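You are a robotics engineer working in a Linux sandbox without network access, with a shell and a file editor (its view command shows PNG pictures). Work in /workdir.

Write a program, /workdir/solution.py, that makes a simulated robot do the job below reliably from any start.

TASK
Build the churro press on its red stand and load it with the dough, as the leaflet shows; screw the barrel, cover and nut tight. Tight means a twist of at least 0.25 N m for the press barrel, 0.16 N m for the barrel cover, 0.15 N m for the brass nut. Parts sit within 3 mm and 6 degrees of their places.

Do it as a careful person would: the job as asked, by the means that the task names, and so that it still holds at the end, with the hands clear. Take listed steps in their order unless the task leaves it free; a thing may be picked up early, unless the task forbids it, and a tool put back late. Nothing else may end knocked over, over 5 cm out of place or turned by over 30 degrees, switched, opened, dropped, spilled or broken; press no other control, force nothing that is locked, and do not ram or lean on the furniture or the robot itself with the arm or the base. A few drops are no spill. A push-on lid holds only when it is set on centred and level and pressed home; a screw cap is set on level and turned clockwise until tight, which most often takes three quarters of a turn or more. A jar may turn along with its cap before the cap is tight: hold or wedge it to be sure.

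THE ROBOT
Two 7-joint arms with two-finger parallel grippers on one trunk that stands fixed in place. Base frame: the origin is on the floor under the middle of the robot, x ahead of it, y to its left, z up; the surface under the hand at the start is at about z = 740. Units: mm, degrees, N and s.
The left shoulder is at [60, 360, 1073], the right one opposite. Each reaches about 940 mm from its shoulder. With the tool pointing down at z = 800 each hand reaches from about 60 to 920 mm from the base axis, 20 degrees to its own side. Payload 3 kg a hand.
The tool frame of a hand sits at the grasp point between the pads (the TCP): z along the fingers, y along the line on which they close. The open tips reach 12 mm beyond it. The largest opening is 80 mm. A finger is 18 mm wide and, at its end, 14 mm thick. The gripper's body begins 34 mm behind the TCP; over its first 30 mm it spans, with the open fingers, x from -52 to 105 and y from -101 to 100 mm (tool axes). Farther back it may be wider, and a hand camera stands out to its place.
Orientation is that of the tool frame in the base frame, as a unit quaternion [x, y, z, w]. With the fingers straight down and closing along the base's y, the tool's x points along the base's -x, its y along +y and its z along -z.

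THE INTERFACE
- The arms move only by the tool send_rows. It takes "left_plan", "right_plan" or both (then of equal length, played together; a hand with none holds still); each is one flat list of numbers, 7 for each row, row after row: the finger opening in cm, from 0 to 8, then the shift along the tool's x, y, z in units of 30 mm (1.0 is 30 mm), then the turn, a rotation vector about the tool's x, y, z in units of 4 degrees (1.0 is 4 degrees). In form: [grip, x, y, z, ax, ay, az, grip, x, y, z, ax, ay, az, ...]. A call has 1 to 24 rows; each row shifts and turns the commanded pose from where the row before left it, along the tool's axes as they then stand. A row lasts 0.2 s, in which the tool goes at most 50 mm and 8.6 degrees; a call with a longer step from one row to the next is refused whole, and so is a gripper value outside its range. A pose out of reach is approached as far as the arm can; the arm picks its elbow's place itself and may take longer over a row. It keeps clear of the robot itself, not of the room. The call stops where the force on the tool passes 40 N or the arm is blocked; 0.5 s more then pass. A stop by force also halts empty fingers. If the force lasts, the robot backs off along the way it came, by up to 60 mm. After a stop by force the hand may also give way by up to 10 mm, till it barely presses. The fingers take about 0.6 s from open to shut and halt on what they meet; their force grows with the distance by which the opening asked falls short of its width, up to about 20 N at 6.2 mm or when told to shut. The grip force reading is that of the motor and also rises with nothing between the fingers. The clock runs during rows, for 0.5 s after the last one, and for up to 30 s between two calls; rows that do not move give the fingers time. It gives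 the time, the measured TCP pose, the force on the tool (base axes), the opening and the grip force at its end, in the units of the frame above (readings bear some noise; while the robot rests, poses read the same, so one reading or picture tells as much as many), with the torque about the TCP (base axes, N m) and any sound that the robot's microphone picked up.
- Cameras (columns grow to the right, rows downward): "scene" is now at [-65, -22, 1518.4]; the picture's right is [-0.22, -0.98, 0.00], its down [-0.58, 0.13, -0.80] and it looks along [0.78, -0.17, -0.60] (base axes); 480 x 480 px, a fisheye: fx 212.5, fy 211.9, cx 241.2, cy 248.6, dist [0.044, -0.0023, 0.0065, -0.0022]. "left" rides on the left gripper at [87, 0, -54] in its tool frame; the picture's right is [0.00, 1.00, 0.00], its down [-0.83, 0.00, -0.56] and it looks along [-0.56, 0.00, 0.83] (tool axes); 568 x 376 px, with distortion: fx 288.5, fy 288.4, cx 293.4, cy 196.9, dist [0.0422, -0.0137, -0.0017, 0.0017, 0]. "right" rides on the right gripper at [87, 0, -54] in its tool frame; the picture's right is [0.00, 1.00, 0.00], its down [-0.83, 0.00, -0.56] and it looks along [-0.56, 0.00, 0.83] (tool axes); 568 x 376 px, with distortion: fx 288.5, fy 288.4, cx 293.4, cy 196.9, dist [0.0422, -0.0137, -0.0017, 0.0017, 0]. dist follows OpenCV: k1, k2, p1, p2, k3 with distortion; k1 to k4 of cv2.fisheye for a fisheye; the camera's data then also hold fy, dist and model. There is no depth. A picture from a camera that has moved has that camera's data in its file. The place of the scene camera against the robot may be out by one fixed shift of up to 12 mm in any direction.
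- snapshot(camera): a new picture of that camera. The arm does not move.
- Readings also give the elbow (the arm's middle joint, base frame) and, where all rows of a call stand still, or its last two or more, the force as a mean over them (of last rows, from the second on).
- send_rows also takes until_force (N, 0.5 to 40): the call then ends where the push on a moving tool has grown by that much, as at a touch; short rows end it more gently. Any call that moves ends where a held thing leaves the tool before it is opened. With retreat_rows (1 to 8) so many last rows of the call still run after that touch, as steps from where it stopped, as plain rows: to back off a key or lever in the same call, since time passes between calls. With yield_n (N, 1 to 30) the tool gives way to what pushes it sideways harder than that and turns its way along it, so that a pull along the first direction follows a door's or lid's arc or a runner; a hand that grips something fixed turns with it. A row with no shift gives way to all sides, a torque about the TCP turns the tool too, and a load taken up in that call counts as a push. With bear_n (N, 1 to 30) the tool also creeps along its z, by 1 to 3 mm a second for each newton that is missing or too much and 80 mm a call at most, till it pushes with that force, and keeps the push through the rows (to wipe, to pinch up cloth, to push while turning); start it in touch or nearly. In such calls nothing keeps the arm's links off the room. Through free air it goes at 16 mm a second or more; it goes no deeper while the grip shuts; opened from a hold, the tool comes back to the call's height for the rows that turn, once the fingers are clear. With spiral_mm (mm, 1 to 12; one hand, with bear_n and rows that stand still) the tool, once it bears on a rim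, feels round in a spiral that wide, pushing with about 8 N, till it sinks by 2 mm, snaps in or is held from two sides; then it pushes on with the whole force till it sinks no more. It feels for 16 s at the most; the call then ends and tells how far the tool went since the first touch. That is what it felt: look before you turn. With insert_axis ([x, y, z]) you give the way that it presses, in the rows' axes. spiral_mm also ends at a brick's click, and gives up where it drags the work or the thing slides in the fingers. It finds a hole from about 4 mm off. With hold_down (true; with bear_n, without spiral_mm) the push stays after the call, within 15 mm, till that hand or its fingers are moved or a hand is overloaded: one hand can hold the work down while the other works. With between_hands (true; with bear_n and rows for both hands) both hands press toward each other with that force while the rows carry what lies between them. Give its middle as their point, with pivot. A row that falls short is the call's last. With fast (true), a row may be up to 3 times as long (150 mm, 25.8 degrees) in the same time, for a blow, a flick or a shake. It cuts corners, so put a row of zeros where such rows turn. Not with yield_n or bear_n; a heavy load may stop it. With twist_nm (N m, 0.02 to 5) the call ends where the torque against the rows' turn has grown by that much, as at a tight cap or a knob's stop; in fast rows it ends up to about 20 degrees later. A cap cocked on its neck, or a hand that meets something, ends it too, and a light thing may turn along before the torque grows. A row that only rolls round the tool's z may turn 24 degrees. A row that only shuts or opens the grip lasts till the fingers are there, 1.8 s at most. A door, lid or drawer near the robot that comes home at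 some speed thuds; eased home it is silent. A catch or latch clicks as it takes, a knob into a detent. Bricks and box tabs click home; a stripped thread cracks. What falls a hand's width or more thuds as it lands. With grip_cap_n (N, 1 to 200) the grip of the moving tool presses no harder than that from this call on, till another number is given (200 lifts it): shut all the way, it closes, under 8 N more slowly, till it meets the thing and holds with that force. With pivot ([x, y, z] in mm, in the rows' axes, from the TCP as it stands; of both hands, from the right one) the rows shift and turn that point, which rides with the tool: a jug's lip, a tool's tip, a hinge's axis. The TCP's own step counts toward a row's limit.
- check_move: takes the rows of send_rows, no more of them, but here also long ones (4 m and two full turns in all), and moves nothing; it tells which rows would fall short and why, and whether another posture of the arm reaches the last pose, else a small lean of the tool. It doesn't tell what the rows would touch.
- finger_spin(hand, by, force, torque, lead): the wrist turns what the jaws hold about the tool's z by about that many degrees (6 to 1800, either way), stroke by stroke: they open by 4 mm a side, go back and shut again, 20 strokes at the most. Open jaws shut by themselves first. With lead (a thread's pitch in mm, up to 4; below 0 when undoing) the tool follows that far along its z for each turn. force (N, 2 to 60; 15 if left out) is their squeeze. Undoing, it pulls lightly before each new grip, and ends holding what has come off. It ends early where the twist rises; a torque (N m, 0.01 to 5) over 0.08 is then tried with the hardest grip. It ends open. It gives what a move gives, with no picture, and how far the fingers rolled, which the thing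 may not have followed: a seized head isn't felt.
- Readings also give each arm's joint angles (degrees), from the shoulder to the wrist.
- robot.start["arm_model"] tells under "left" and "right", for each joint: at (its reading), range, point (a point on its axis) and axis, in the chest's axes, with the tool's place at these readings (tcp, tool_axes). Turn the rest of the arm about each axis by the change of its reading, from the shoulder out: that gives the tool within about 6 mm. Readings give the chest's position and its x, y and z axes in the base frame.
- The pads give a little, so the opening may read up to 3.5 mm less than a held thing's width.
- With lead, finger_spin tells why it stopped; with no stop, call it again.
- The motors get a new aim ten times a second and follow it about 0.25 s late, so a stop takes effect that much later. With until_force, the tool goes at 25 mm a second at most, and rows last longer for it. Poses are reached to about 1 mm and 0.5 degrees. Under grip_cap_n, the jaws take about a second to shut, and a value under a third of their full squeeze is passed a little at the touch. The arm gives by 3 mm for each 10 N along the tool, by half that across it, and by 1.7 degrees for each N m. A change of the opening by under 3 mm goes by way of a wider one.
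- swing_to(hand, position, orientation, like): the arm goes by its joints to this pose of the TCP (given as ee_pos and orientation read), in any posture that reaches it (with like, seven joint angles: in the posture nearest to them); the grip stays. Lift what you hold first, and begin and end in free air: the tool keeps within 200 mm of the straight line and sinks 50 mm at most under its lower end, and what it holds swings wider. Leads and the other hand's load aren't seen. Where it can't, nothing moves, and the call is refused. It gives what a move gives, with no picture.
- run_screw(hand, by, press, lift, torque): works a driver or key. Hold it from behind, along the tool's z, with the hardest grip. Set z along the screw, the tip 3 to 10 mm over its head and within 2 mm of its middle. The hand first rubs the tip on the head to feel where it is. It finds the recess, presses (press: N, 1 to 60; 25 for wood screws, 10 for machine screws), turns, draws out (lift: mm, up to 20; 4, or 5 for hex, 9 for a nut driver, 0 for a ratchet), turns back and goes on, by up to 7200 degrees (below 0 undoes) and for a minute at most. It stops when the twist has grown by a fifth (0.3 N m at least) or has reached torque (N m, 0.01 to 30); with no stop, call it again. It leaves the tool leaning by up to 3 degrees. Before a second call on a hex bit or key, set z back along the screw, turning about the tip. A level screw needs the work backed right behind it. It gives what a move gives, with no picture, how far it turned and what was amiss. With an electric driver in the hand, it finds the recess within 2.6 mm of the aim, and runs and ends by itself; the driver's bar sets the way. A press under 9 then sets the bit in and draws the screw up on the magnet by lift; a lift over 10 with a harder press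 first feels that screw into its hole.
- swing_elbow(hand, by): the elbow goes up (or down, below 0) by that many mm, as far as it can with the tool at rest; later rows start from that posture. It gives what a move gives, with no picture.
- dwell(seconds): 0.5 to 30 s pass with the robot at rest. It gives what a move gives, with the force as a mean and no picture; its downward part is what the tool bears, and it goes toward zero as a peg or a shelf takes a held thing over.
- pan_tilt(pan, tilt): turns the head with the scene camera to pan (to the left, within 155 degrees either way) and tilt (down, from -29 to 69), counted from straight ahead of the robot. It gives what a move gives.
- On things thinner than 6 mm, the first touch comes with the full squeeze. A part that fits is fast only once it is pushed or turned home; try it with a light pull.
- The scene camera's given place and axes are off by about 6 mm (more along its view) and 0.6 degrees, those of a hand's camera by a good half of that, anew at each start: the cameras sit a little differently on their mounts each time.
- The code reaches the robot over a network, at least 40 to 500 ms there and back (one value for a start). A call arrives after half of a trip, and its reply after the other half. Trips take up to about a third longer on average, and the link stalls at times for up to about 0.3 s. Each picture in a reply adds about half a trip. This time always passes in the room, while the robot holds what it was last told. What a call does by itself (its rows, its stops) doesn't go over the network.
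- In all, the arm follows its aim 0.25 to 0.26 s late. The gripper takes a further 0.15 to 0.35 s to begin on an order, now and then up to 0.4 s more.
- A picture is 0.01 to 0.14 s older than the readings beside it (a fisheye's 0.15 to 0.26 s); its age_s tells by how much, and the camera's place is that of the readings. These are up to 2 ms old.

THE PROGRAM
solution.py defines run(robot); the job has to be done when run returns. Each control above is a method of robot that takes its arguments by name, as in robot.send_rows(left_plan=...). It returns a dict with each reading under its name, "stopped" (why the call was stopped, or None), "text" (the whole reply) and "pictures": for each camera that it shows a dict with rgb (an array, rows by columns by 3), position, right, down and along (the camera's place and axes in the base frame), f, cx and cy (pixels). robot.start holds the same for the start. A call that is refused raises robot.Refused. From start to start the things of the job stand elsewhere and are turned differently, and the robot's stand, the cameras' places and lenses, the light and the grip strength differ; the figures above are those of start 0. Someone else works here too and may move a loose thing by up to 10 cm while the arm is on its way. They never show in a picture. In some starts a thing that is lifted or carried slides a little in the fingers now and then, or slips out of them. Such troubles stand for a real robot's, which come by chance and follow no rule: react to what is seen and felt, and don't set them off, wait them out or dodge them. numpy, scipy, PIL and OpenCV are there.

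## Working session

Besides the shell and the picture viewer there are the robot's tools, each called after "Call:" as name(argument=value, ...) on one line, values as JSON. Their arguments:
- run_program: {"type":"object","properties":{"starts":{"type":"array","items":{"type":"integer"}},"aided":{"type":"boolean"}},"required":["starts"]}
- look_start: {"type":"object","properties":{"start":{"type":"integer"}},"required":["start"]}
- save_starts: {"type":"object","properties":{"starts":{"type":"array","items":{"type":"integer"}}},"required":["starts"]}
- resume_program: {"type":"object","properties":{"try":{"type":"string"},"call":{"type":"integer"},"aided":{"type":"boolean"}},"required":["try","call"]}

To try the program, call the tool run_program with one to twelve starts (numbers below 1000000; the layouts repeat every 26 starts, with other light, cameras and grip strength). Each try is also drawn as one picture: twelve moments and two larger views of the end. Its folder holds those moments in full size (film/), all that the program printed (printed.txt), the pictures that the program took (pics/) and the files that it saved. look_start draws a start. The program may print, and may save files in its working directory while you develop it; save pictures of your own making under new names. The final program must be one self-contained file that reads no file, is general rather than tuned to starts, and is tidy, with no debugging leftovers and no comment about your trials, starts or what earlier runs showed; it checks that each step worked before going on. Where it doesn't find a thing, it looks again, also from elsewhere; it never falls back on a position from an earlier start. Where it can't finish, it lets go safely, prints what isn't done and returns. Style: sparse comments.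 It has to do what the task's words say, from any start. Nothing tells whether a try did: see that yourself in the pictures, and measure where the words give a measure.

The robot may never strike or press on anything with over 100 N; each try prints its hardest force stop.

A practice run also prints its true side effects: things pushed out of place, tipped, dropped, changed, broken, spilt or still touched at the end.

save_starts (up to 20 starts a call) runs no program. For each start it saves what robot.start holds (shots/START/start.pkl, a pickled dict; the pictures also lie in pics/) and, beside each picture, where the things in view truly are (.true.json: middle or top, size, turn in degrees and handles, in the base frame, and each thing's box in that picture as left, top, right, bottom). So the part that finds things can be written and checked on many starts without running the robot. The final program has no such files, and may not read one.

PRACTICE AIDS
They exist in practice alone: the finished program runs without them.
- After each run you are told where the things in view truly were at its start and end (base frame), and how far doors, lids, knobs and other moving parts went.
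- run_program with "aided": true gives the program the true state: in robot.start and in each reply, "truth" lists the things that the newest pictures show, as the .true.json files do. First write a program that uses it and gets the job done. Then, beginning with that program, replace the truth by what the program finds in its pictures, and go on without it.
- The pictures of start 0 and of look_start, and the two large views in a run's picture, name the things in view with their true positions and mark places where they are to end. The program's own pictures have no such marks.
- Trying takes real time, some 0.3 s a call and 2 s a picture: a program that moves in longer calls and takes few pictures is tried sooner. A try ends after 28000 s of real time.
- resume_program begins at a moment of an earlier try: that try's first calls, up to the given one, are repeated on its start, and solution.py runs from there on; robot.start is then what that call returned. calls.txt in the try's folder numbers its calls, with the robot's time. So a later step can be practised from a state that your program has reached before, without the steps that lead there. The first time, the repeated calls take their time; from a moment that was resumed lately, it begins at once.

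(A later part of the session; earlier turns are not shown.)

```bash
cd /workdir && cat -n src/c_vision.py | sed -n 300,600p
```

```text
   300	
   301	
   302	def neighbours(body, others, gap=0.0):
   303	    return [other for other in others if other.shape is not body.shape
   304	            and norm(other.middle - body.middle) < other.shape.size + body.shape.size + gap]
   305	
   306	
   307	def overlaps(body, others, depth, share=0.12):
   308	    """Whether the body and one of the others reach into each other that deep or that widely."""
   309	    gaps = [a.distance(b.cloud) for other in neighbours(body, others) for a, b in ((body, other), (other, body))]
   310	    return any(gap.min() < -depth or (gap < -1.5).mean() > share for gap in gaps)
   311	
   312	
   313	def rise_under(body, others, slack):
   314	    """The thickness of the board or the stand's plate if the body's middle is over it, give or take the slack."""
   315	    plates = [(other.shape.solids[0], other.frame.local(body.middle)) for other in others
   316	              if other.shape in (BOARD, STAND) and body.shape.size < other.shape.size]
   317	    return max((2 * plate.half[2] for plate, spot in plates if plate.distance(vec(spot[:2], plate.middle[2])) < slack), default=0)
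   318	
   319	
   320	def supported(body, others):
   321	    return resting(body.shape, body.frame.rot, body.middle, TABLE + rise_under(body, others, 6))
   322	
   323	
   324	def refined(body, views, others, leeway=ON_TABLE, **options):
   325	    return body.moved(fit([body], views, others, leeway, **options))
   326	
   327	
   328	def freely_refined(body, views, others):
   329	    for rough in (9, 6, 4), (6, 4):
   330	        body = refined(body, views, others, LOOSE, rough=rough)
   331	    return body
   332	
   333	
   334	def tempered(motion, body, view, share):
   335	    """The body's motion, cut down to that share where it may be an error of sight. Flat views err more."""
   336	    shift = motion.points(body.middle) - body.middle
   337	    steep = min(1, 2 * unit(view.eye.pos - body.middle)[2] ** 2)
   338	    if steep * norm(shift) > 2.5 or abs(motion.yaw) > 3:
   339	        return motion
   340	    return twist(Frame(body.middle, np.eye(3)), steep * share * vec(shift, rotvec(motion.rot)))
   341	
   342	
   343	def settled(body, views, others):
   344	    """The body refitted: flat on its support, unless it leans on a neighbour."""
   345	    flat = refined(supported(body, others), views, others)
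   346	    if not overlaps(flat, others, 1.5):
   347	        return flat
   348	    free = freely_refined(flat, views, others)
   349	    plausible = free.cloud[:, 2].min() > TABLE - 3 and not overlaps(free, others, 4)
   350	    return free if plausible and agreement(free, views, others) > agreement(flat, views, others) + 0.05 else flat
   351	
   352	
   353	def candidates(shape, rots, views, others, area):
   354	    """Places worth a closer look, the likeliest first, each with the views that show it."""
   355	    found = []
   356	    for rot in rots:
   357	        for score, body in proposals(shape, rot, views, area, 15):
   358	            seen = [view for view in views if view.shows(view.project(body.middle), -20)]
   359	            sight = sum((unit(view.eye.pos - body.middle) for view in seen), 1e-3 * UP)
   360	            levels = [body.shifted(sight / sight[2] * rise) for rise in {0, rise_under(body, others, 25)}]
   361	            found += [(score, level, seen) for level in levels if seen and not overlaps(level, others, 10, 0.2)]
   362	    return [entry[1:] for entry in sorted(found, key=lambda entry: -entry[0])]
   363	
   364	
   365	def search(shape, rots, views, others, area, tries, enough=0.72):
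   366	    """How well the pictures bear out the best body of that shape, and that body."""
   367	    best = 0.0, None
   368	    for start, seen in candidates(shape, rots, views, others, area)[:tries * len(rots)]:
   369	        for yaw in range(0, 360, 45) if shape.size < 40 and 45 < start.frame.lean < 135 else [0]:
   370	            body = start.moved(twist(Frame(start.middle, np.eye(3)), vec(0, 0, 0, 0, 0, yaw)))
   371	            body = supported(refined(body, seen, others, rough=(12, 8, 5), fine=(3, 2)), others)
   372	            match = credence(body, seen, others)
   373	            if match > 0.3 and len(seen) > 1 and shape in STEPS and overlaps(body, others, 1.5):
   374	                body = settled(body, seen, others)
   375	                match = credence(body, seen, others)
   376	            best = max(best, (match * (not overlaps(body, others, 8)), body), key=lambda entry: entry[0])
   377	            if best[0] > enough:
   378	                return best
   379	            if match < 0.12:
   380	                break
   381	    return best
   382	
   383	
   384	def rough_calibration(views):
   385	    """A first calibration, from the standing things that stand out even while the views disagree."""
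   386	    bodies = []
   387	    for shape in STAND, BARREL, COLLAR, COVER, HANDLE, RING, NOZZLE:
   388	        match, body = search(shape, [np.eye(3)], views, bodies, WORKTOP, 2)
   389	        bodies += [body] if match > 0.25 else []
   390	    if bodies:
   391	        calibrate(bodies, views)
   392	
   393	
   394	def presence(body, views, others):
   395	    """Over 1 if the pictures show a part on the press. Grey ones go by their edges, the dough by its top."""
   396	    if body.shape in (COLLAR, PLUNGER):
   397	        return crispness(body, views, others) / 0.42
   398	    if body.shape is DOUGH:
   399	        return coverage(body, views, others) / 0.16
   400	    return likeness(body, views, others) / 0.3
   401	
   402	
   403	def find_leaflet(views):
   404	    area = np.array([[700.0, -600], [1100, 600]])
   405	    feet = proposals(LEAFLET_FOOT, np.eye(3), views, area, 1, range(-20, 21, 2))
   406	    return [Body(LEAFLET, Frame(foot.frame.pos, foot.frame.rot @ about_y(27))) for _, foot in feet]
   407	
   408	
   409	class Scene:
   410	    """Where everything is believed to be. The stand and the parts mounted on it move as one."""
   411	    BY_SIZE = [STAND, BOARD, BARREL, COLLAR, COVER, HANDLE, PLUNGER, RING, DOUGH, NOZZLE, NUT]
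   412	
   413	    def __init__(self):
   414	        self.bodies = {}
   415	        self.mounted = []
   416	        self.strays = set()  # parts that may have fallen over
   417	
   418	    def others(self, *shapes):
   419	        return [body for shape, body in self.bodies.items() if shape not in shapes]
   420	
   421	    @property
   422	    def missing(self):
   423	        return [shape for shape in self.BY_SIZE if shape not in self.bodies]
   424	
   425	    @property
   426	    def lost(self):
   427	        return [shape for shape in self.missing if shape is not BOARD]
   428	
   429	    @property
   430	    def loose(self):
   431	        return [part for part in STEPS if part in self.bodies and part not in self.mounted]
   432	
   433	    @property
   434	    def top(self):
   435	        return max(self.bodies[shape].frame.pos[2] + shape.height for shape in [STAND, *self.mounted])
   436	
   437	    def on_axis(self, height):
   438	        return vec(self.bodies[COLLAR if self.mounted else STAND].frame.pos[:2], TABLE + height)
   439	
   440	    def seated(self, part):
   441	        return Body(part, Frame(self.on_axis(part.seat - part.sink), self.bodies[STAND].frame.rot))
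   442	
   443	    def move(self, shapes, motion):
   444	        for shape in shapes:
   445	            self.bodies[shape] = self.bodies[shape].moved(motion)
   446	
   447	    def forget(self, part):
   448	        self.mounted = [other for other in self.mounted if other is not part]
   449	        self.bodies.pop(part, None)
   450	        self.strays.add(part)
   451	
   452	    def find(self, shape, views, area=WORKTOP, least=0.55):
   453	        carried = self.mounted if shape is STAND else []
   454	        match, body = search(shape, attitudes(shape, shape in self.strays), views, self.others(shape, *carried), area, 6)
   455	        if match < least:
   456	            return False
   457	        if carried:
   458	            self.move(carried, body.frame.then(self.bodies[STAND].frame.inverse()))
   459	        self.bodies[shape] = body
   460	        return True
   461	
   462	    def find_all(self, views):
   463	        if STAND not in self.bodies:
   464	            rough_calibration(views)
   465	        if LEAFLET not in self.bodies:
   466	            self.bodies.update({LEAFLET: body for body in find_leaflet(views)})
   467	        for shape in self.missing:
   468	            self.find(shape, views, least=0.4 if shape is BOARD else 0.52)
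   469	        self.strays.update(self.lost)
   470	
   471	    def calibrate(self, views):
   472	        shapes = [shape for shape in self.bodies if shape is not LEAFLET]
   473	        self.bodies.update(zip(shapes, calibrate([self.bodies[shape] for shape in shapes], views)))
   474	        for part in self.loose:
   475	            self.bodies[part] = settled(self.bodies[part], views, self.others(part))
   476	
   477	    def find_nearby(self, shape, view):
   478	        area = self.bodies[shape].middle[:2] + [[-170 - shape.size], [170 + shape.size]]
   479	        return self.find(shape, [view], np.clip(area, *WORKTOP))
   480	
   481	    def examine(self, part, views):
   482	        """Settles from close by which way up a part lies."""
   483	        body, others = self.bodies[part], self.others(part)
   484	        area = body.middle[:2] + [[-50 - part.size], [50 + part.size]]
   485	        trials = [search(part, [rot], views, others, area, 2, enough=1) for rot in attitudes(part, True)]
   486	        self.bodies[part] = max((max(0.4, credence(body, views, others)), body), *trials, key=lambda trial: trial[0])[1]
   487	
   488	    def track(self, part, view):
   489	        """Refits a loose part from close by, and tells whether it was found."""
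   490	        body, others = self.bodies[part], self.others(part)
   491	        motions = [fit([body], [view], others, ON_TABLE, *reaches) for reaches in (((), CLOSE), ((20, 12, 7, 4), FINE))]
   492	        scores = [agreement(body.moved(motion), [view], others) for motion in motions]
   493	        if max(scores) > 0.8:
   494	            self.move([part], tempered(motions[np.argmax(scores)], body, view, 0.5))
   495	            return True
   496	        return self.find_nearby(part, view)
   497	
   498	    def shifted_load(self, body, view):
   499	        """A held part as the picture shows it, if it has slid or turned between the pads."""
   500	        others = self.others(body.shape)
   501	
   502	        def score(trial):
   503	            return agreement(trial, [view], others)
   504	
   505	        usual = [refined(body.shifted(UP * rise), [view], others, HELD_FAST, rough=(), fine=(4, 2), pivot=view.tool)
   506	                 for rise in (-1.5, 0, 1.5)]
   507	        usual = max(score(trial) for trial in [body, *usual] if norm(trial.middle - body.middle) < 3.5)
   508	        trials = [body.shifted(-UP * slid).moved(twist(view.tool, vec(0, 0, 0, 0, swung, 0)))
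   509	                  for slid in range(0, 25, 4) for swung in (0, -10, 10, -20, 20)]
   510	        best = max((refined(trial, [view], others, BETWEEN_PADS, rough=(9, 6, 4), fine=(3, 2), pivot=view.tool)
   511	                    for trial in [body, *sorted(trials, key=score)[-4:]]), key=score)
   512	        change, gain = best.frame.then(body.frame.inverse()), score(best) - usual
   513	        slid = norm(best.middle - body.middle) > 5 or change.lean > 10
   514	        turned = body.shape is COLLAR and abs(change.yaw) > 2.2
   515	        return best if slid and gain > 0.3 or turned and gain > 0.08 else None
   516	
   517	    def track_press(self, view):
   518	        """Follows the press if it has shifted, and tells whether the picture agrees with where it is."""
   519	        press = [STAND, *self.mounted]
   520	        stand = self.bodies[STAND]
   521	        if view.evidence(stand, self.others(STAND))[1] < 25:
   522	            return True
   523	        motion = fit([self.bodies[shape] for shape in press[:2]], [view], self.others(*press[:2]), ON_TABLE)
   524	        if likeness(stand.moved(motion), [view], self.others(STAND)) < 0.3:
   525	            return self.find_nearby(STAND, view)
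   526	        self.move(press, tempered(motion, stand, view, 0.3))
   527	        return True
   528	
   529	    def notice_changes(self, view, *ignored):
   530	        """Looks for the loose parts that should show in the picture and do not."""
   531	        for part in self.loose:
   532	            _, _, matches, skin = view.evidence(self.bodies[part], self.others(part))
   533	            if part not in ignored and skin > 25 and matches < 0.2 * skin:
   534	                self.find_nearby(part, view)
   535	
   536	    def handle_on_press(self, views):
   537	        """The mounted handle, turned as the pictures show it."""
   538	        others, spot = self.others(HANDLE), self.on_axis(HANDLE.seat)
   539	        trials = [Body(HANDLE, Frame(spot, about_z(yaw))) for yaw in range(0, 180, 6)]
   540	        return refined(max(trials, key=lambda body: coverage(body, views, others)), views, others, SNUG)
   541	
   542	    def enter_mounted(self, body):
   543	        part, place = body.shape, self.seated(body.shape)
   544	        if part.thread:
   545	            place = place.shifted(UP * np.clip(body.middle[2] - place.middle[2], 0, part.sink))
   546	        if part is HANDLE:
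   547	            place = Body(part, Frame(place.frame.pos, about_z(body.frame.yaw)))
   548	        if part is COLLAR:
   549	            place = place.shifted(vec((body.middle - place.middle)[:2] * 2 / 3, 0))
   550	        self.bodies[part] = place
   551	        if part not in self.mounted:
   552	            self.mounted.append(part)
   553	
   554	    def confirm(self, part, views):
   555	        """Enters the part as mounted if the pictures show it in its place, and tells whether they do."""
   556	        place, others = self.seated(part), self.others(part)
   557	        if part is HANDLE:
   558	            body = self.handle_on_press(views)
   559	        elif part in (COLLAR, DOUGH, PLUNGER):
   560	            body = refined(place, views, others, ON_TABLE if part is COLLAR else SNUG / 2, rough=(), fine=CLOSE)
   561	        else:
   562	            body = refined(place, views, others, rough=(12, 8, 5))
   563	        if part is NOZZLE:
   564	            body = refined(body, views, others, vec(5, 5, 1.5, 8, 8, 0.01), rough=(6, 4))
   565	        if presence(body, views, others) < 1 or norm(body.middle - place.middle) > 3.5 or body.frame.lean > 3.5:
   566	            return False
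   567	        self.enter_mounted(body.shifted((self.bodies.get(part, body).middle - body.middle) / 2))
   568	        return True
   569	
   570	    def find_on_press(self, part, views):
   571	        """Enters the part if the pictures show it on the press: as mounted if it is in its place, else as loose."""
   572	        self.forget(part)
   573	        if part is PLUNGER and self.confirm(part, views):
   574	            return
   575	        place, others = self.seated(part), self.others()
   576	        area = place.middle[:2] + [[-40 - part.size], [40 + part.size]]
   577	        trials = [place, place.shifted(UP * min(part.sink, 6))] + [
   578	            body for rot, floor in product(attitudes(part, part is DOUGH), np.linspace(TABLE + part.seat, self.top, 3))
   579	            for _, body in proposals(part, rot, views, area, 1, floor=floor)]
   580	        trials = [freely_refined(refined(body, views, others), views, others) for body in trials]
   581	        sunk = [norm((body.middle - place.middle)[:2]) < 15 and body.middle[2] < place.middle[2] - 4 for body in trials]
   582	        scores = [agreement(body, views, others) * (not low and not overlaps(body, others, 8, 1))
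   583	                  for body, low in zip(trials, sunk)]
   584	        if max(scores) < 0.85:
   585	            self.confirm(part, views)
   586	            return
   587	        body = self.bodies[part] = trials[np.argmax(scores)]
   588	        off, slack = body.middle - place.middle, 3 * (part in (DOUGH, PLUNGER))
   589	        if norm(off[:2]) < 2.5 + slack and off[2] < 2 + slack + 6 * bool(part.thread) and body.frame.lean < 3.5 + 2 * slack:
   590	            self.enter_mounted(body)
```

```bash
cd /workdir && cat -n src/d_motion.py
```

```text
     1	
     2	# ---------------------------------------------------------------- the arms
     3	
     4	LINK_RADIUS = 68.0
     5	
     6	
     7	def span(load):
     8	    """How wide a body in the tool's frame is between the pads."""
     9	    x, y, z = load.cloud.T
    10	    return 2 * np.abs(y[(np.abs(x) < 10) & (np.abs(z) < 12.5)]).max(initial=0)
    11	
    12	
    13	def line(start, *goals, speed=20.0, spin=7.5):
    14	    """Poses from the start through the goals, easing in and out of each leg."""
    15	    poses = []
    16	    for last, goal in zip((start, *goals), goals):
    17	        count = max(norm(goal.pos - last.pos) / speed, np.hypot(goal.yaw - last.yaw, goal.tilt - last.tilt) / spin)
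    18	        steps = np.array([0.6, *[1] * int(np.ceil(count - 1)), 0.4, 0] if count > 1 else [1])
    19	        poses += [last.towards(goal, t) for t in np.cumsum(steps) / steps.sum()]
    20	    return poses
    21	
    22	
    23	def roll(start, goal, spin):
    24	    """Poses that turn the tool about the vertical; one that points straight down may do so fast."""
    25	    upright = abs(start.tilt) + abs(goal.tilt) < 0.01 and norm(goal.pos[:2] - start.pos[:2]) < 0.01
    26	    return line(start, goal, spin=spin if upright else min(spin, 8))
    27	
    28	
    29	class Link:
    30	    """Passes calls to the robot and keeps its latest readings."""
    31	
    32	    def __init__(self, robot):
    33	        self.robot = robot
    34	        self.now = robot.start
    35	
    36	    def __call__(self, control, **arguments):
    37	        try:
    38	            reply = getattr(self.robot, control)(**arguments)
    39	        except self.robot.Refused as refusal:
    40	            raise Trouble(f'{control} was refused: {refusal}') from None
    41	        if 'left_ee_pos' in reply:
    42	            self.now = reply
    43	        return reply
    44	
    45	
    46	class Kinematics:
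    47	    def __init__(self, start, name):
    48	        model = start['arm_model'][name]
    49	        self.side = 1 if name == 'left' else -1
    50	        self.zero, self.limits = np.array(model['at']), np.array(model['range'])
    51	        self.points = np.array(model['point']) + start['chest position']
    52	        self.axes = np.array(model['axis']) / norm(model['axis'])[:, None]
    53	        self.tool = Frame(np.array(model['tcp']) + start['chest position'], np.array(model['tool_axes']).T)
    54	        self.shoulder = self.points[0]
    55	
    56	    def forward(self, joints):
    57	        """For each posture, the tool's place and axes, and a point on every joint with its axis."""
    58	        angles = np.radians(joints - self.zero)[..., None, None]
    59	        cross = np.cross(np.eye(3), self.axes[:, None])
    60	        turns = np.eye(3) + np.sin(angles) * cross + (1 - np.cos(angles)) * (cross @ cross)
    61	        for i in range(1, 7):
    62	            turns[:, i] = turns[:, i - 1] @ turns[:, i]
    63	        links = np.diff([*self.points, self.tool.pos], axis=0)
    64	        chain = self.shoulder + np.cumsum(np.einsum('nkij,kj->nki', turns, links), 1)
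    65	        points = np.concatenate([np.tile(self.shoulder, (len(joints), 1, 1)), chain[:, :-1]], 1)
    66	        return chain[:, -1], turns[:, -1] @ self.tool.rot, points, np.einsum('nkij,kj->nki', turns, self.axes)
    67	
    68	    def heading(self, pos):
    69	        return bearing(pos - self.shoulder)
    70	
    71	    def solve(self, poses):
    72	        """Joint angles near the usual posture, and whether they reach each pose."""
    73	        pos = np.array([p.pos for p in poses])
    74	        rot = np.array([p.frame.rot for p in poses])
    75	        heading = np.array([self.heading(p.pos) for p in poses])
    76	        seed = np.tile([0.0, 15, 0, 110, 0, 55, 0], (len(poses), 1))
    77	        seed[:, 0] = -self.side * heading * 0.7
    78	        seed[:, 2] = -self.side * heading * 0.3
    79	        seed[:, 6] = self.side * (np.array([p.yaw for p in poses]) - heading)
    80	        low, high = self.limits.T + [[6], [-6]]
    81	        low[3] = 36
    82	        joints = np.clip(seed, low, high)
    83	        for pull in [0.02] * 10 + [0.0] * 8:
    84	            at, axes_at, points, axes = self.forward(joints)
    85	            error = np.hstack([(pos - at) / 4, np.degrees(np.cross(axes_at, rot, axis=1).sum(2)) / 2])
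    86	            jac = np.concatenate([np.radians(np.cross(axes, at[:, None] - points)) / 4, axes], 2)
    87	            step = np.linalg.solve(jac @ jac.transpose(0, 2, 1) + (pull + 0.003) * np.eye(7),
    88	                                   jac @ error[..., None] + pull * (seed - joints)[..., None])[..., 0]
    89	            step *= np.minimum(1, 25 / (np.abs(step).max(1, keepdims=True) + 1e-9))
    90	            joints = np.clip(joints + step, low, high)
    91	        same_winding = np.abs(joints[:, 6] - seed[:, 6]) < 110
    92	        return joints, (norm(error) < 0.3) & same_winding
    93	
    94	    def strain(self, joints, tilts):
    95	        """How awkward each posture is, about 0 in the middle of the ranges. A tilted tool needs a bent wrist."""
    96	        bend = joints[:, 5] - np.interp(np.abs(tilts), (0, 25), (-33, 8))
    97	        room = np.minimum(joints - self.limits[:, 0], self.limits[:, 1] - joints)
    98	        room[:, 3] = np.minimum(room[:, 3] + 10, joints[:, 3] - 22)
    99	        room[:, 5] = np.minimum(room[:, 5], bend + 5)
   100	        cost = (np.maximum(0, 1 - room / 40) ** 2).sum(1) * 2 + (joints[:, 4] / 200) ** 2
   101	        return np.where(bend > 8, cost, np.inf)
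   102	
   103	    def limbs(self, joints):
   104	        """For each posture, points along the middle of the links. The forearm bulges on its inner side."""
   105	        pos, rot, points, axes = self.forward(joints)
   106	        chain = np.concatenate([points[:, [2, 3, 5]], (pos - 207 * rot[:, :, 2])[:, None]], 1)
   107	        forearm = [points[:, 5:6] + self.side * (back * axes[:, 4:5] - inward * axes[:, 5:6])
   108	                   for back, inward in ((0, 65), (55, 65), (110, 60), (165, 45), (220, 20), (280, 0))]
   109	        return np.concatenate([chain[:, :-1] * (1 - t) + chain[:, 1:] * t for t in np.linspace(0, 1, 7)] + forearm, 1)
   110	
   111	    def cloud(self, joints, tool, opening):
   112	        directions = unit(np.moveaxis(np.mgrid[-1:2, -1:2, -1:2], 0, -1).reshape(-1, 3))
   113	        links = self.limbs(joints[None])[0][:, None] + LINK_RADIUS * directions
   114	        return np.vstack([links.reshape(-1, 3), tool.points(Shape('hand', PALM + fingers(opening)).cloud)])
   115	
   116	
   117	class Arm:
   118	    def __init__(self, link, name):
   119	        self.link, self.name = link, name
   120	        self.kin = Kinematics(link.robot.start, name)
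   121	        self.side = self.kin.side
   122	        self.rest = Pose(vec(450, self.side * 520, 1100), 0.0)
   123	        self.rest_cloud = self.kin.cloud(self.kin.solve([self.rest])[0][0], self.rest.frame, 80)
   124	        self.load = None
   125	        self.busy = False
   126	        self.jaws = min(self.opening, 80.0)
   127	        self.sync()
   128	
   129	    def read(self, key):
   130	        return np.array(self.link.now[f'{self.name}_{key}'], float)
   131	
   132	    @property
   133	    def frame(self):
   134	        return Frame(self.read('ee_pos'), Rotation.from_quat(self.read('orientation')).as_matrix())
   135	
   136	    @property
   137	    def pose(self):
   138	        pos, rot = self.frame
   139	        wound = self.kin.heading(pos) + self.side * self.read('joint angles')[6]
   140	        yaw = wound + wrap(bearing(rot[:, 1]) - 90 - wound)
   141	        return Pose(pos, yaw, float(np.degrees(np.arctan2(rot[2, 0], -rot[2, 2]))))
   142	
   143	    @property
   144	    def opening(self):
   145	        return float(self.read('opening'))
   146	
   147	    @property
   148	    def held(self):
   149	        return self.load.moved(self.frame)
   150	
   151	    @property
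   152	    def dropped(self):
   153	        return self.load is not None and self.opening < max(3, span(self.load) - 14)
   154	
   155	    @property
   156	    def cloud(self):
   157	        return self.kin.cloud(self.read('joint angles'), self.frame, self.opening)
   158	
   159	    def sync(self):
   160	        self.aim, self.aim_frame = self.pose, self.frame
   161	
   162	    def call(self, control, **arguments):
   163	        """Carries out a move and returns why it stopped, if it did."""
   164	        try:
   165	            reply = self.link(control, **arguments)
   166	        except Trouble:
   167	            self.sync()
   168	            raise
   169	        stop = reply['stopped'] or next((words for words in ('out of reach', 'leant on') if words in reply['text']), None)
   170	        if stop or 'bear_n' in arguments:
   171	            self.sync()
   172	        if self.dropped:
   173	            raise Trouble(f'the {self.load.shape.name} slipped out of the fingers')
   174	        return stop
   175	
   176	    def send(self, steps, **options):
   177	        """Plays one row for each step, a pose or a finger opening, and returns why it stopped, if it did."""
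   178	        for first in range(0, len(steps), 24):
   179	            rows = []
   180	            for step in steps[first:first + 24]:
   181	                if isinstance(step, Pose):
   182	                    change = self.aim_frame.inverse().then(step.frame)
   183	                    rows += [self.jaws / 10, *change.pos / 30, *rotvec(change.rot) / 4]
   184	                    self.aim, self.aim_frame = step, step.frame
   185	                else:
   186	                    self.jaws = float(np.clip(step, 0, 80))
   187	                    rows += [self.jaws / 10, 0, 0, 0, 0, 0, 0]
   188	            stop = self.call('send_rows', **{f'{self.name}_plan': [float(v) for v in rows]}, **options)
   189	            if stop:
   190	                return stop
   191	        return None
   192	
   193	    def play(self, steps):
   194	        stop = self.send(steps)
   195	        if stop:
   196	            raise Trouble(f'the {self.name} arm was held up: {stop}')
   197	
   198	    def move(self, *goals, speed=20.0):
   199	        self.play(line(self.aim, *goals, speed=speed))
   200	
   201	    def open(self, opening):
   202	        for _ in range(3):
   203	            self.send([opening])
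   204	            if self.opening > self.jaws - 3:
   205	                return
   206	        raise Trouble(f'the {self.name} hand does not open')
   207	
   208	    def rise(self, height):
   209	        """Goes straight up, after a small turn if the arm cannot get there otherwise."""
   210	        clear = self.aim.raised(5)
   211	        tops = [clear.at(max(height, clear.pos[2]))._replace(yaw=clear.yaw + turned) for turned in (0, 8, -8, 16, -16)]
   212	        top = tops[np.argmax(self.kin.solve(tops)[1])]
   213	        self.move(top.at(clear.pos[2]), top, speed=25)
   214	
   215	    def arrive(self):
   216	        """Takes up the aimed pose afresh in the planned posture, by swings too small to stray."""
   217	        goal = self.aim
   218	        wanted = self.kin.solve([goal])[0][0]
   219	        for _ in range(5):
   220	            joints = self.read('joint angles')
   221	            drift = np.abs(wanted - joints).max()
   222	            if drift < 10 and self.pose.near(goal, 1.0, 0.6):
   223	                return
   224	            stop = self.call('swing_to', hand=self.name, position=goal.pos.tolist(),
   225	                             orientation=Rotation.from_matrix(goal.frame.rot).as_quat().tolist(),
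   226	                             like=(joints + (wanted - joints) * min(1, 20 / drift)).tolist())
   227	            if stop:
   228	                raise Trouble(f'the {self.name} arm was held up: {stop}')
   229	            self.aim, self.aim_frame = goal, goal.frame
   230	            if drift < 20:
   231	                return
   232	
   233	    def settle(self, goal):
   234	        """Goes to a goal close by, correcting by the measured pose."""
   235	        self.move(goal)
   236	        if norm(self.pose.pos[:2] - goal.pos[:2]) > 1:
   237	            self.aim = goal._replace(pos=0.7 * self.pose.pos + 0.3 * goal.pos)
   238	            self.aim_frame = self.aim.frame
   239	            self.move(goal)
   240	
   241	    def feel(self, goal, force, slowest=4.5):
   242	        """Nears the goal slowly and tells whether it met something. One stop alone may be noise."""
   243	        last = None
   244	        while True:
   245	            left = [norm(goal.pos - self.aim.pos) + 1e-6]
   246	            while left[-1] > 0:
   247	                left.append(max(0, left[-1] - np.clip(left[-1] / 7, slowest, 4.5 if last is None else 3)))
   248	            if not self.send([goal.towards(self.aim, rest / left[0]) for rest in left[1:]], until_force=force):
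   249	                return False
   250	            if last is not None and norm(self.aim.pos - last) < 1:
   251	                return True
   252	            last, slowest = self.aim.pos, min(slowest, 2)
   253	
   254	    def bear_down(self, poses, force, **options):
   255	        self.send(poses, bear_n=force, insert_axis=(-self.aim.frame.rot[2]).tolist(), **options)
   256	
   257	    def wiggle(self):
   258	        """Circles under a light push, for the load to slip off a rim."""
   259	        centre = self.aim.raised(-1.2)
   260	        offsets = [about_z(45 * turns) @ [min(3, 0.6 + turns / 7), 0, 0] for turns in range(21)]
   261	        self.play([centre, *map(centre.shifted, offsets), centre, centre.raised(1.2)])
```

```bash
cd /workdir && cat -n src/e_plan.py
```

```text
     1	
     2	
     3	# ---------------------------------------------------------------- planning
     4	
     5	Move = namedtuple('Move', 'cost arm pose hover opening end_yaw body', defaults=[None, None])
     6	PALM_POINTS = Shape('palm', PALM).rims[0]
     7	RAKE = 80.0
     8	
     9	
    10	def reach_below(tilt):
    11	    """How far the lowest corner of a finger lies under the grasp point."""
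    12	    return 12 * np.cos(np.radians(tilt)) + 9.5 * abs(np.sin(np.radians(tilt)))
    13	
    14	
    15	def gripped(body, pose):
    16	    """The body in the tool's frame once the pads have centred it."""
    17	    body = body.moved(pose.frame.inverse())
    18	    axis = body.frame.rot[:, 2]
    19	    if abs(axis[1]) < 0.7:
    20	        body = body.moved(Frame(np.zeros(3), turn(np.degrees(np.cross(axis, unit(axis * [1, 0, 1]))))))
    21	    return body.shifted(body.middle * [0, -1, 0])
    22	
    23	
    24	def usual_load(part, tilt):
    25	    pose = Pose(UP * (part.tips + reach_below(tilt)), 0.0, tilt)
    26	    return gripped(Body(part, Frame(np.zeros(3), np.eye(3))), pose)
    27	
    28	
    29	def levelling(load):
    30	    """The tilt of the tool at which the load stands upright or, failing that, lies flat; and whether it stands."""
    31	    x, y, z = load.frame.rot[:, 2]
    32	    tilt = float(np.degrees(np.arctan2(x, -z)))
    33	    if abs(y) > 0.7:
    34	        return 0.0, False
    35	    return (tilt, True) if abs(tilt) < 62 else (wrap(tilt + 90, 180), False)
    36	
    37	
    38	def setting(load, spot, yaw, askew=0):
    39	    """The tool pose in which the load rests on the spot, with the tool's tilt cut short by `askew`."""
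    40	    tilt = levelling(load)[0]
    41	    pose = Pose(np.zeros(3), float(yaw), tilt - np.clip(tilt, -askew, askew))
    42	    body = load.moved(pose.frame)
    43	    return pose._replace(pos=spot - vec(body.middle[:2], min(body.cloud[:, 2].min(), -reach_below(pose.tilt))))
    44	
    45	
    46	def windings(arm, spot, yaw, step):
    47	    """The yaws that many degrees apart which the wrist might reach over the spot, clockwise."""
    48	    first = yaw + step * np.floor((arm.kin.heading(spot) + 205 - yaw) / step)
    49	    return np.arange(first, arm.kin.heading(spot) - 205, -step)
    50	
    51	
    52	def cheapest(moves):
    53	    return min((move for move in moves if move and np.isfinite(move.cost)), key=lambda move: move.cost, default=None)
    54	
    55	
    56	class Space:
    57	    """The points that an arm has to keep clear of."""
    58	
    59	    def __init__(self, arm, clouds):
    60	        self.kin = arm.kin
    61	        self.points = np.vstack(clouds)
    62	        self.around = cache(lambda cell: self.points[(np.abs(self.points - 60 * np.array(cell)) < 250).all(1)])
    63	        self.tall = cKDTree(self.points[self.points[:, 2] > TABLE + 60], balanced_tree=False)
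    64	
    65	    def crowding(self, pose, opening, margin=0.0, load=None):
    66	        """A cost that grows as the hand nears things, infinite within the margin."""
    67	        frame = pose.frame
    68	        if frame.pos[2] + (PALM_POINTS @ frame.rot[2]).min() < TABLE + 4 + margin:
    69	            return np.inf
    70	        local = frame.local(self.around(tuple(np.round(frame.points(UP * -70) / 60))))
    71	        if load:
    72	            near = local[norm(local - load.middle) < load.shape.size + margin]
    73	            if load.moved(frame).cloud[:, 2].min() < TABLE + margin or load.distance(near).min(initial=99) < margin:
    74	                return np.inf
    75	        x, y, z = local.T
    76	        local = local[(x > -75) & (x < 135) & (np.abs(y) < 125) & (z < 35)]
    77	        if not len(local):
    78	            return 0.0
    79	        gaps = np.array([solid.distance(local).min() - allowance
    80	                         for solids, allowance in ((fingers(opening), 0.3), (PALM, 4)) for solid in solids])
    81	        return np.inf if gaps.min() < margin else 0.3 * (np.maximum(0, 1 - gaps / 12) ** 2).sum()
    82	
    83	    def postures(self, poses):
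    84	        """The joint angles for the poses and what they cost, infinite where the arm cannot take them."""
    85	        joints, reached = self.kin.solve(poses)
    86	        gaps = self.tall.query(self.kin.limbs(joints), distance_upper_bound=120)[0].min(1) - LINK_RADIUS
    87	        costs = self.kin.strain(joints, [pose.tilt for pose in poses]) + ramp(-gaps, -45, -8)
    88	        return joints, np.where(reached & (gaps > 8), costs, np.inf)
    89	
    90	    def efforts(self, poses, hovers):
    91	        return self.postures(poses + hovers)[1].reshape(2, -1).max(0)
    92	
    93	    def descent(self, pose, hover, opening):
    94	        return max(self.crowding(pose.towards(hover, t), opening) for t in (0, 0.3, 0.65, 1))
    95	
    96	    def passable(self, start, goal, opening, margin, load, grace):
    97	        """Whether the arm can go straight to the goal; the first few postures, as many as `grace`, may be awkward."""
    98	        count = 2 + int(max(norm(goal.pos - start.pos) / 22, np.hypot(goal.yaw - start.yaw, goal.tilt - start.tilt) / 10))
    99	        poses = [start.towards(goal, t) for t in np.linspace(0, 1, count)]
   100	        if margin and any(self.crowding(pose, opening, margin, load) == np.inf for pose in poses):
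   101	            return False
   102	        joints, costs = self.postures(poses)
   103	        return np.isfinite(costs[min(grace, count - 1):]).all() and np.abs(np.diff(joints, axis=0)).max() < 45
   104	
   105	
   106	class Planner:
   107	    def __init__(self, scene, arms):
   108	        self.scene, self.arms = scene, arms
   109	        self.chance = np.random.default_rng(0)
   110	        self.whims = {}
   111	        self.variety = 0.0
   112	
   113	    def partner(self, arm):
   114	        return self.arms[arm is self.arms[0]]
   115	
   116	    def space(self, arm, bodies, extra=()):
   117	        other = self.partner(arm)
   118	        return Space(arm, [body.cloud for body in bodies]
   119	                     + [BACK_SHELF.cloud, other.cloud if other.busy else other.rest_cloud, *extra])
   120	
   121	    def vary(self, amount):
   122	        """Makes later choices differ from the ones that failed."""
   123	        self.variety, self.whims = amount, {}
   124	
   125	    def preference(self, arm, pose):
   126	        key = arm.name, round(pose.yaw / 30), round(pose.tilt / 10)
   127	        whim = self.whims.setdefault(key, self.chance.random())
   128	        return self.variety * whim + abs(pose.yaw - arm.aim.yaw) / 2000 - 0.15 * pose.near(arm.aim.at(pose.pos[2]), 12, 5)
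   129	
   130	    def waypoints(self, arm, goal):
   131	        """The start, the goal, poses over each of them, and easy ones to pass through."""
   132	        start, shoulder = arm.aim, arm.kin.shoulder
   133	        ups, downs = ([pose.raised(rise) for rise in (25, 60, 110, 170, 240, 320) if pose.pos[2] + rise < 1170]
   134	                      for pose in (start, goal))
   135	        vias = [Pose(vec(shoulder[:2] + reach * unit(pose.pos[:2] - shoulder[:2]), height), pose.yaw)
   136	                for pose in (start.towards(goal, 0.5), start, goal) for reach in (450, 600) for height in (950, 1090, 1170)]
   137	        vias += [Pose(pose.pos + UP * rise, pose.yaw) for pose in (start, goal) if abs(pose.tilt) > 5 for rise in (60, 130)]
   138	        return [start, goal, *ups, *downs, *vias], range(2, 2 + len(ups)), range(2 + len(ups), 2 + len(ups) + len(downs))
   139	
   140	    def route(self, arm, goal):
   141	        """The shortest chain of waypoints that rises, crosses over and comes down to the goal."""
   142	        space = self.space(arm, self.scene.others(arm.load and arm.load.shape))
   143	        nodes, ups, downs = self.waypoints(arm, goal)
   144	        upright = [(0, up) for up in ups] + [(down, 1) for down in downs]
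   145	        places = np.array([node.pos for node in nodes])
   146	        usable = np.isfinite(space.postures(nodes)[1]) | (np.arange(len(nodes)) == 0)
   147	
   148	        @cache
   149	        def passable(a, b, margin, grace):
   150	            return space.passable(nodes[a], nodes[b], max(arm.jaws, arm.opening), margin, arm.load, grace)
   151	
   152	        for margin, grace in (20, 1), (8, 1), (8, 4):
   153	            lengths = np.where(usable, norm(places[:, None] - places) + 100, np.inf)
   154	            lengths[tuple(np.array(upright, int).reshape(-1, 2).T)] -= 99
   155	            while (before := dijkstra(lengths, indices=0, return_predecessors=True)[1])[1] >= 0:
   156	                path = [1]
   157	                while path[0]:
   158	                    path.insert(0, before[path[0]])
   159	                blocked = next((leg for leg in zip(path, path[1:])
   160	                                if not passable(*leg, 0 if leg in upright else margin, 1 if leg[0] else grace)), None)
   161	                if not blocked:
   162	                    return [nodes[i] for i in path[1:]]
   163	                lengths[blocked] = np.inf
   164	        raise Trouble(f'the {arm.name} hand finds no clear way')
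   165	
   166	    def grips(self, arm, body):
   167	        """The ways to take hold of a body, each with a cost and the body as the hand would treat it."""
   168	        part = body.shape
   169	        if not 45 < body.frame.lean < 135:
   170	            axis, steep = body.frame.rot[:, 2], 8 < body.frame.lean < 172
   171	            first = bearing(axis) if steep and part is not HANDLE else body.frame.yaw * bool(part.period)
   172	            yaws = windings(arm, body.middle, first, 180 if part is HANDLE else 15)
   173	            tips = part.tips if axis[2] > 0 else part.height - 2
   174	            for tilt, shift, yaw in product((0, 12, -12, 24, -24, 50), (0, 32, -32) if part is HANDLE else (0,), yaws):
   175	                spot = body.frame.points(vec(shift, 0, tips)) + UP * reach_below(tilt)
   176	                askew = abs(axis @ about_z(yaw)[:, int(steep)])  # the pads can squeeze out a slight lean only
   177	                yield abs(tilt) / 25 + abs(shift) / 30 + 12 * askew, Pose(spot, yaw, tilt), body
   178	        else:
   179	            flipped = Body(part, body.frame.then(Frame(UP * part.height, about_y(180))))
   180	            ends = [body, flipped] if part in (DOUGH, NOZZLE) else [body]
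   181	            ways = [*product(ends, [0], (0.2, 0.45)), *[(body, 90, 0.5)] * (part is DOUGH)]
   182	            for (lying, across, depth), tilt in product(ways, (0, 12, 24, 40, 50, -12, -24)):
   183	                for yaw in windings(arm, body.middle, bearing(lying.frame.rot[:, 2]) + across, 180):
   184	                    spot = lying.frame.points(UP * part.height * (1 - depth))
   185	                    spot[2] = max(spot[2], TABLE + 1.5 + reach_below(tilt))
   186	                    yield depth, Pose(spot, yaw, tilt), lying
   187	
   188	    def grasp(self, part, destination=None, obstacles=None):
   189	        """The best way to pick the part up so that it can go on to the destination, or None."""
   190	        body = self.scene.bodies[part]
   191	        obstacles = self.scene.others(part) if obstacles is None else obstacles
   192	        if any(overlaps(body.shifted(UP * rise), [other], 1.5, 1) for rise in (8, 20)
   193	               for other in obstacles if other.shape in self.scene.loose and other.middle[2] > body.middle[2]):
   194	            return None
   195	        options, onward, best = [], {}, None
   196	        top = body.cloud[:, 2].max()
   197	        for arm in self.arms:
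   198	            space = self.space(arm, obstacles)
   199	            costs, poses, bodies = zip(*self.grips(arm, body))
   200	            hovers = [pose.at(max(top + 12 + reach_below(pose.tilt), pose.pos[2] + 35)) for pose in poses]
   201	            costs = space.efforts(list(poses), hovers) + costs + [self.preference(arm, pose) for pose in poses]
   202	            options += [(Move(cost, arm, pose, hover, None, body=held), space)
   203	                        for cost, pose, hover, held in zip(costs, poses, hovers, bodies) if np.isfinite(cost)]
   204	        for move, space in sorted(options, key=lambda option: option[0].cost):
   205	            known = [m.cost for key, m in onward.items() if m and key[0] == move.arm.name]
   206	            ahead = min(known, default=0) if body.frame.lean < 45 else 0
   207	            if best and move.cost + ahead + 0.02 > best.cost:
   208	                continue
   209	            load = gripped(move.body, move.pose)
   210	            if min(solid.distance(load.cloud).min() for solid in PALM) < 1:
   211	                continue
   212	            move = cheapest(move._replace(opening=opening, cost=move.cost + extra + space.descent(move.pose, move.hover, opening))
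   213	                            for opening, extra in ((min(80, span(load) + 24), 0), (span(load) + 11, 0.4)))
   214	            if move and destination:
   215	                kept = load.frame.rot if part is COLLAR else load.frame.rot[:, 2]
   216	                key = move.arm.name, *np.round(vec(load.frame.pos, 10 * kept.ravel()))
   217	                if key not in onward:
   218	                    onward[key] = destination(move.arm, load)
   219	                move = onward[key] and move._replace(cost=move.cost + onward[key].cost)
   220	            best = cheapest([best, move])
   221	        return best
   222	
   223	    def lowerings(self, arm, load, spot, yaws, height, space, spare=13, askew=0):
   224	        """For each yaw, the move that brings the load down on the spot from that height and lets it go."""
   225	        poses = [setting(load, spot, yaw, askew) for yaw in yaws]
   226	        hovers = [pose.raised(height - spot[2]) for pose in poses]
   227	        opening = min(80, span(load) + spare)
   228	        slack = 2 if arm.load else 0  # a grip may have come out lower than planned
   229	        return [Move(cost + space.descent(pose.raised(slack), hover, opening) if np.isfinite(cost) else cost,
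   230	                     arm, pose, hover, opening) for cost, pose, hover in zip(space.efforts(poses, hovers), poses, hovers)]
   231	
   232	    def preferred(self, moves):
   233	        return cheapest(move._replace(cost=move.cost + self.preference(move.arm, move.pose)) for move in moves)
   234	
   235	    def sweep(self, arm, load, spot, height, space, least):
   236	        """The longest clockwise turn of the load on the spot, as a move to its start with the yaw of its end."""
   237	        moves = self.lowerings(arm, load, spot, windings(arm, spot, 0, 10), height, space)
   238	        costs = np.array([move.cost for move in moves])
   239	        runs = ndimage.find_objects(ndimage.label(costs < costs.min() + 0.6)[0])
   240	        run = max((moves[cells] for cells, in runs), key=len, default=[])
   241	        if 10 * (len(run) - 1) < least:
   242	            return None
   243	        return run[0]._replace(cost=costs.min() + 8 / len(run), end_yaw=run[-1].pose.yaw)
   244	
   245	    def seat(self, arm, load):
   246	        """The best way to bring the load to its seat on the press, or None."""
   247	        part, scene = load.shape, self.scene
   248	        spot, height = scene.on_axis(part.seat), scene.top + 20
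   249	        space = self.space(arm, scene.others(part))
   250	        tilt, stands = levelling(load)
   251	        if not stands or abs(tilt) > 30 and part not in (COVER, DOUGH) or part is HANDLE and abs(load.middle[0]) > 20:
   252	            return None
   253	        if part.thread or part is HANDLE:
   254	            return self.sweep(arm, load, spot, height, space, 100 if part is HANDLE else 30)
   255	        yaws = windings(arm, spot, 0, 20)
   256	        if part is COLLAR:
   257	            yaw = scene.bodies[STAND].frame.yaw - load.moved(setting(load, spot, 0).frame).frame.yaw
   258	            yaws = windings(arm, spot, yaw, 180)
   259	        return self.preferred(self.lowerings(arm, load, spot, yaws, height, space))
   260	
   261	    def free_spots(self, part):
   262	        """Roomy places on the table that both arms reach."""
   263	        spots = np.array([(x, y, TABLE) for x in range(370, 730, 20) for y in range(-300, 301, 20)], float)
   264	        room = np.full(len(spots), 75.0)
   265	        for body in self.scene.others(part):
   266	            tall = body.shape is STAND or body.cloud[:, 2].max() > TABLE + 40
   267	            room = np.minimum(room, body.distance(spots + 5 * UP) - part.radius - 60 * tall)
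   268	        reaches = np.array([norm(spots[:, :2] - arm.kin.shoulder[:2]) for arm in self.arms])
   269	        worth = room - np.maximum(0, reaches.max(0) - 680) / 2 - np.maximum(0, 450 - reaches.min(0)) / 2
   270	        worth -= norm(spots - self.scene.on_axis(0)) / 50
   271	        worth += 10 * self.variety * self.whims.setdefault('spots', self.chance.random(len(spots)))
   272	        chosen = []
   273	        for spot in spots[np.argsort(-worth)[:60]]:
   274	            if all(norm(spot - other) > 70 for other in chosen):
   275	                chosen.append(spot)
   276	        return chosen[:3]
   277	
   278	    def spot(self, arm, load, askews=(0, 7, 14)):
   279	        """The best way to stand the load on a free place of the table, or None. One that is being
   280	        turned over may have to be let go a little askew."""
   281	        space = self.space(arm, self.scene.others(load.shape))
   282	        tilt, stands = levelling(load)
   283	        for askew, (rank, spot) in product(askews if abs(tilt) > 25 else [0], enumerate(self.free_spots(load.shape))):
   284	            move = self.preferred(self.lowerings(arm, load, spot, windings(arm, spot, 0, 30), TABLE + 35, space, 22, askew))
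   285	            if move:
   286	                return move._replace(cost=move.cost + rank + askew / 14 + 5 * (not stands))
   287	        return None
   288	
   289	    def vacant(self, arm, poses):
   290	        space = self.space(arm, self.scene.others())
   291	        return [pose for pose in poses if space.crowding(pose, 80.0, 10) < np.inf]
   292	
   293	    def screwing(self, part, arms=None, extra=(), least=30):
   294	        """The best way to grip a mounted part and turn it on, or None."""
   295	        spot = self.scene.seated(part).frame.pos
   296	        moves = []
   297	        for arm in arms or [arm for arm in self.arms if not arm.busy]:
   298	            space = self.space(arm, self.scene.others(part), extra)
   299	            for tilt in (50, 58) if part is COVER else (0, 15, -15):
   300	                move = self.sweep(arm, usual_load(part, tilt), spot, self.scene.top + 15 - part.tips, space, least)
   301	                moves.append(move and move._replace(cost=move.cost + abs(tilt) / 30))
   302	        return cheapest(moves)
   303	
   304	    def steadying(self, yaws):
   305	        """The best way for one hand to hold an end of the handle, lying at one of the yaws,
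   306	        that leaves the other hand room to turn the nut."""
   307	        centre = self.scene.on_axis(HANDLE.seat + HANDLE.height / 2)
   308	        options = []
   309	        for arm in self.arms:
   310	            space = self.space(arm, self.scene.others(HANDLE))
   311	            poses = [Pose(centre + np.sign(tilt) * about_z(wound) @ [50, 0, 0], wound, tilt) for yaw in yaws
   312	                     for wound in windings(arm, centre, yaw, 180) for tilt in (60.0, 75.0, 90.0, -60.0, -75.0, -90.0)]
   313	            hovers = [pose.raised(50) for pose in poses]
   314	            joints = arm.kin.solve(poses)[0]
   315	            costs = space.efforts(poses, hovers) + [self.preference(arm, pose) for pose in poses]
   316	            costs -= [0.3 * (abs(wrap(pose.yaw - self.scene.bodies[STAND].frame.yaw, 180)) < 1) for pose in poses]
   317	            options += [(Move(cost + space.descent(pose, hover, 48), arm, pose, hover, 48.0), posture)
   318	                        for cost, pose, hover, posture in zip(costs, poses, hovers, joints) if np.isfinite(cost)]
   319	        moves = []
   320	        for move, posture in sorted(options, key=lambda option: option[0].cost):
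   321	            if len(moves) >= 24 and any(moves):
   322	                break
   323	            turning = self.screwing(NUT, [self.partner(move.arm)], [move.arm.kin.cloud(posture, move.pose.frame, 24)])
   324	            moves.append(turning and move._replace(cost=move.cost + turning.cost))
   325	        return cheapest(moves)
   326	
   327	    def raking(self, part):
   328	        """The best way to set the fingertips down behind a part and draw it nearer, or None."""
   329	        body, others = self.scene.bodies[part], self.scene.others(part)
   330	        moves = []
   331	        for arm, heading in product(self.arms, (0, 25, -25, 50, -50)):
   332	            away, across = about_z(heading).T[:2]
   333	            ends = [body.shifted(-away * RAKE * share) for share in (0.5, 1)]
   334	            if any(overlaps(end, others, 1) for end in ends):
   335	                continue
   336	            space = self.space(arm, others)
   337	            opening = min(60, 0.3 * np.ptp(body.cloud @ across))
   338	            depth = ((body.cloud - body.middle) @ away).max() + 16
   339	            poses = [Pose(vec((body.middle + away * depth)[:2], TABLE + 2 + reach_below(tilt)), yaw, tilt)
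   340	                     for yaw in windings(arm, body.middle, heading, 180) for tilt in range(-40, 41, 8)]
   341	            hovers = [pose.at(body.cloud[:, 2].max() + 30) for pose in poses]
   342	            for cost, pose, hover in zip(space.efforts(poses, hovers), poses, hovers):
   343	                if np.isfinite(cost):
   344	                    cost += max(space.descent(pose, end, opening) for end in (hover, pose.shifted(-away * RAKE)))
   345	                    moves.append(Move(cost + abs(heading) / 25, arm, pose, hover, opening, body=ends[1]))
   346	        return self.preferred(moves)
   347	
   348	    def blocker(self, part):
   349	        """A loose neighbour that has to go before the part can be picked up, or None."""
   350	        scene, body = self.scene, self.scene.bodies[part]
   351	        near = sorted(neighbours(body, [scene.bodies[other] for other in scene.loose], 110),
   352	                      key=lambda other: other.distance(body.cloud).min())
   353	        movable = [other.shape for other in near if self.grasp(other.shape, self.spot)]
   354	        freeing = [shape for shape in movable if self.grasp(part, self.spot, scene.others(part, shape))]
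   355	        return (freeing + movable + [None])[0]
   356	
   357	    def shut_in(self, part):
   358	        """Whether the growing press will keep the hands from the part by the time that it is needed."""
   359	        fixed = self.scene.others(*STEPS) + [self.scene.seated(earlier) for earlier in STEPS[:STEPS.index(part)]]
   360	        return not self.grasp(part, None, fixed)
```

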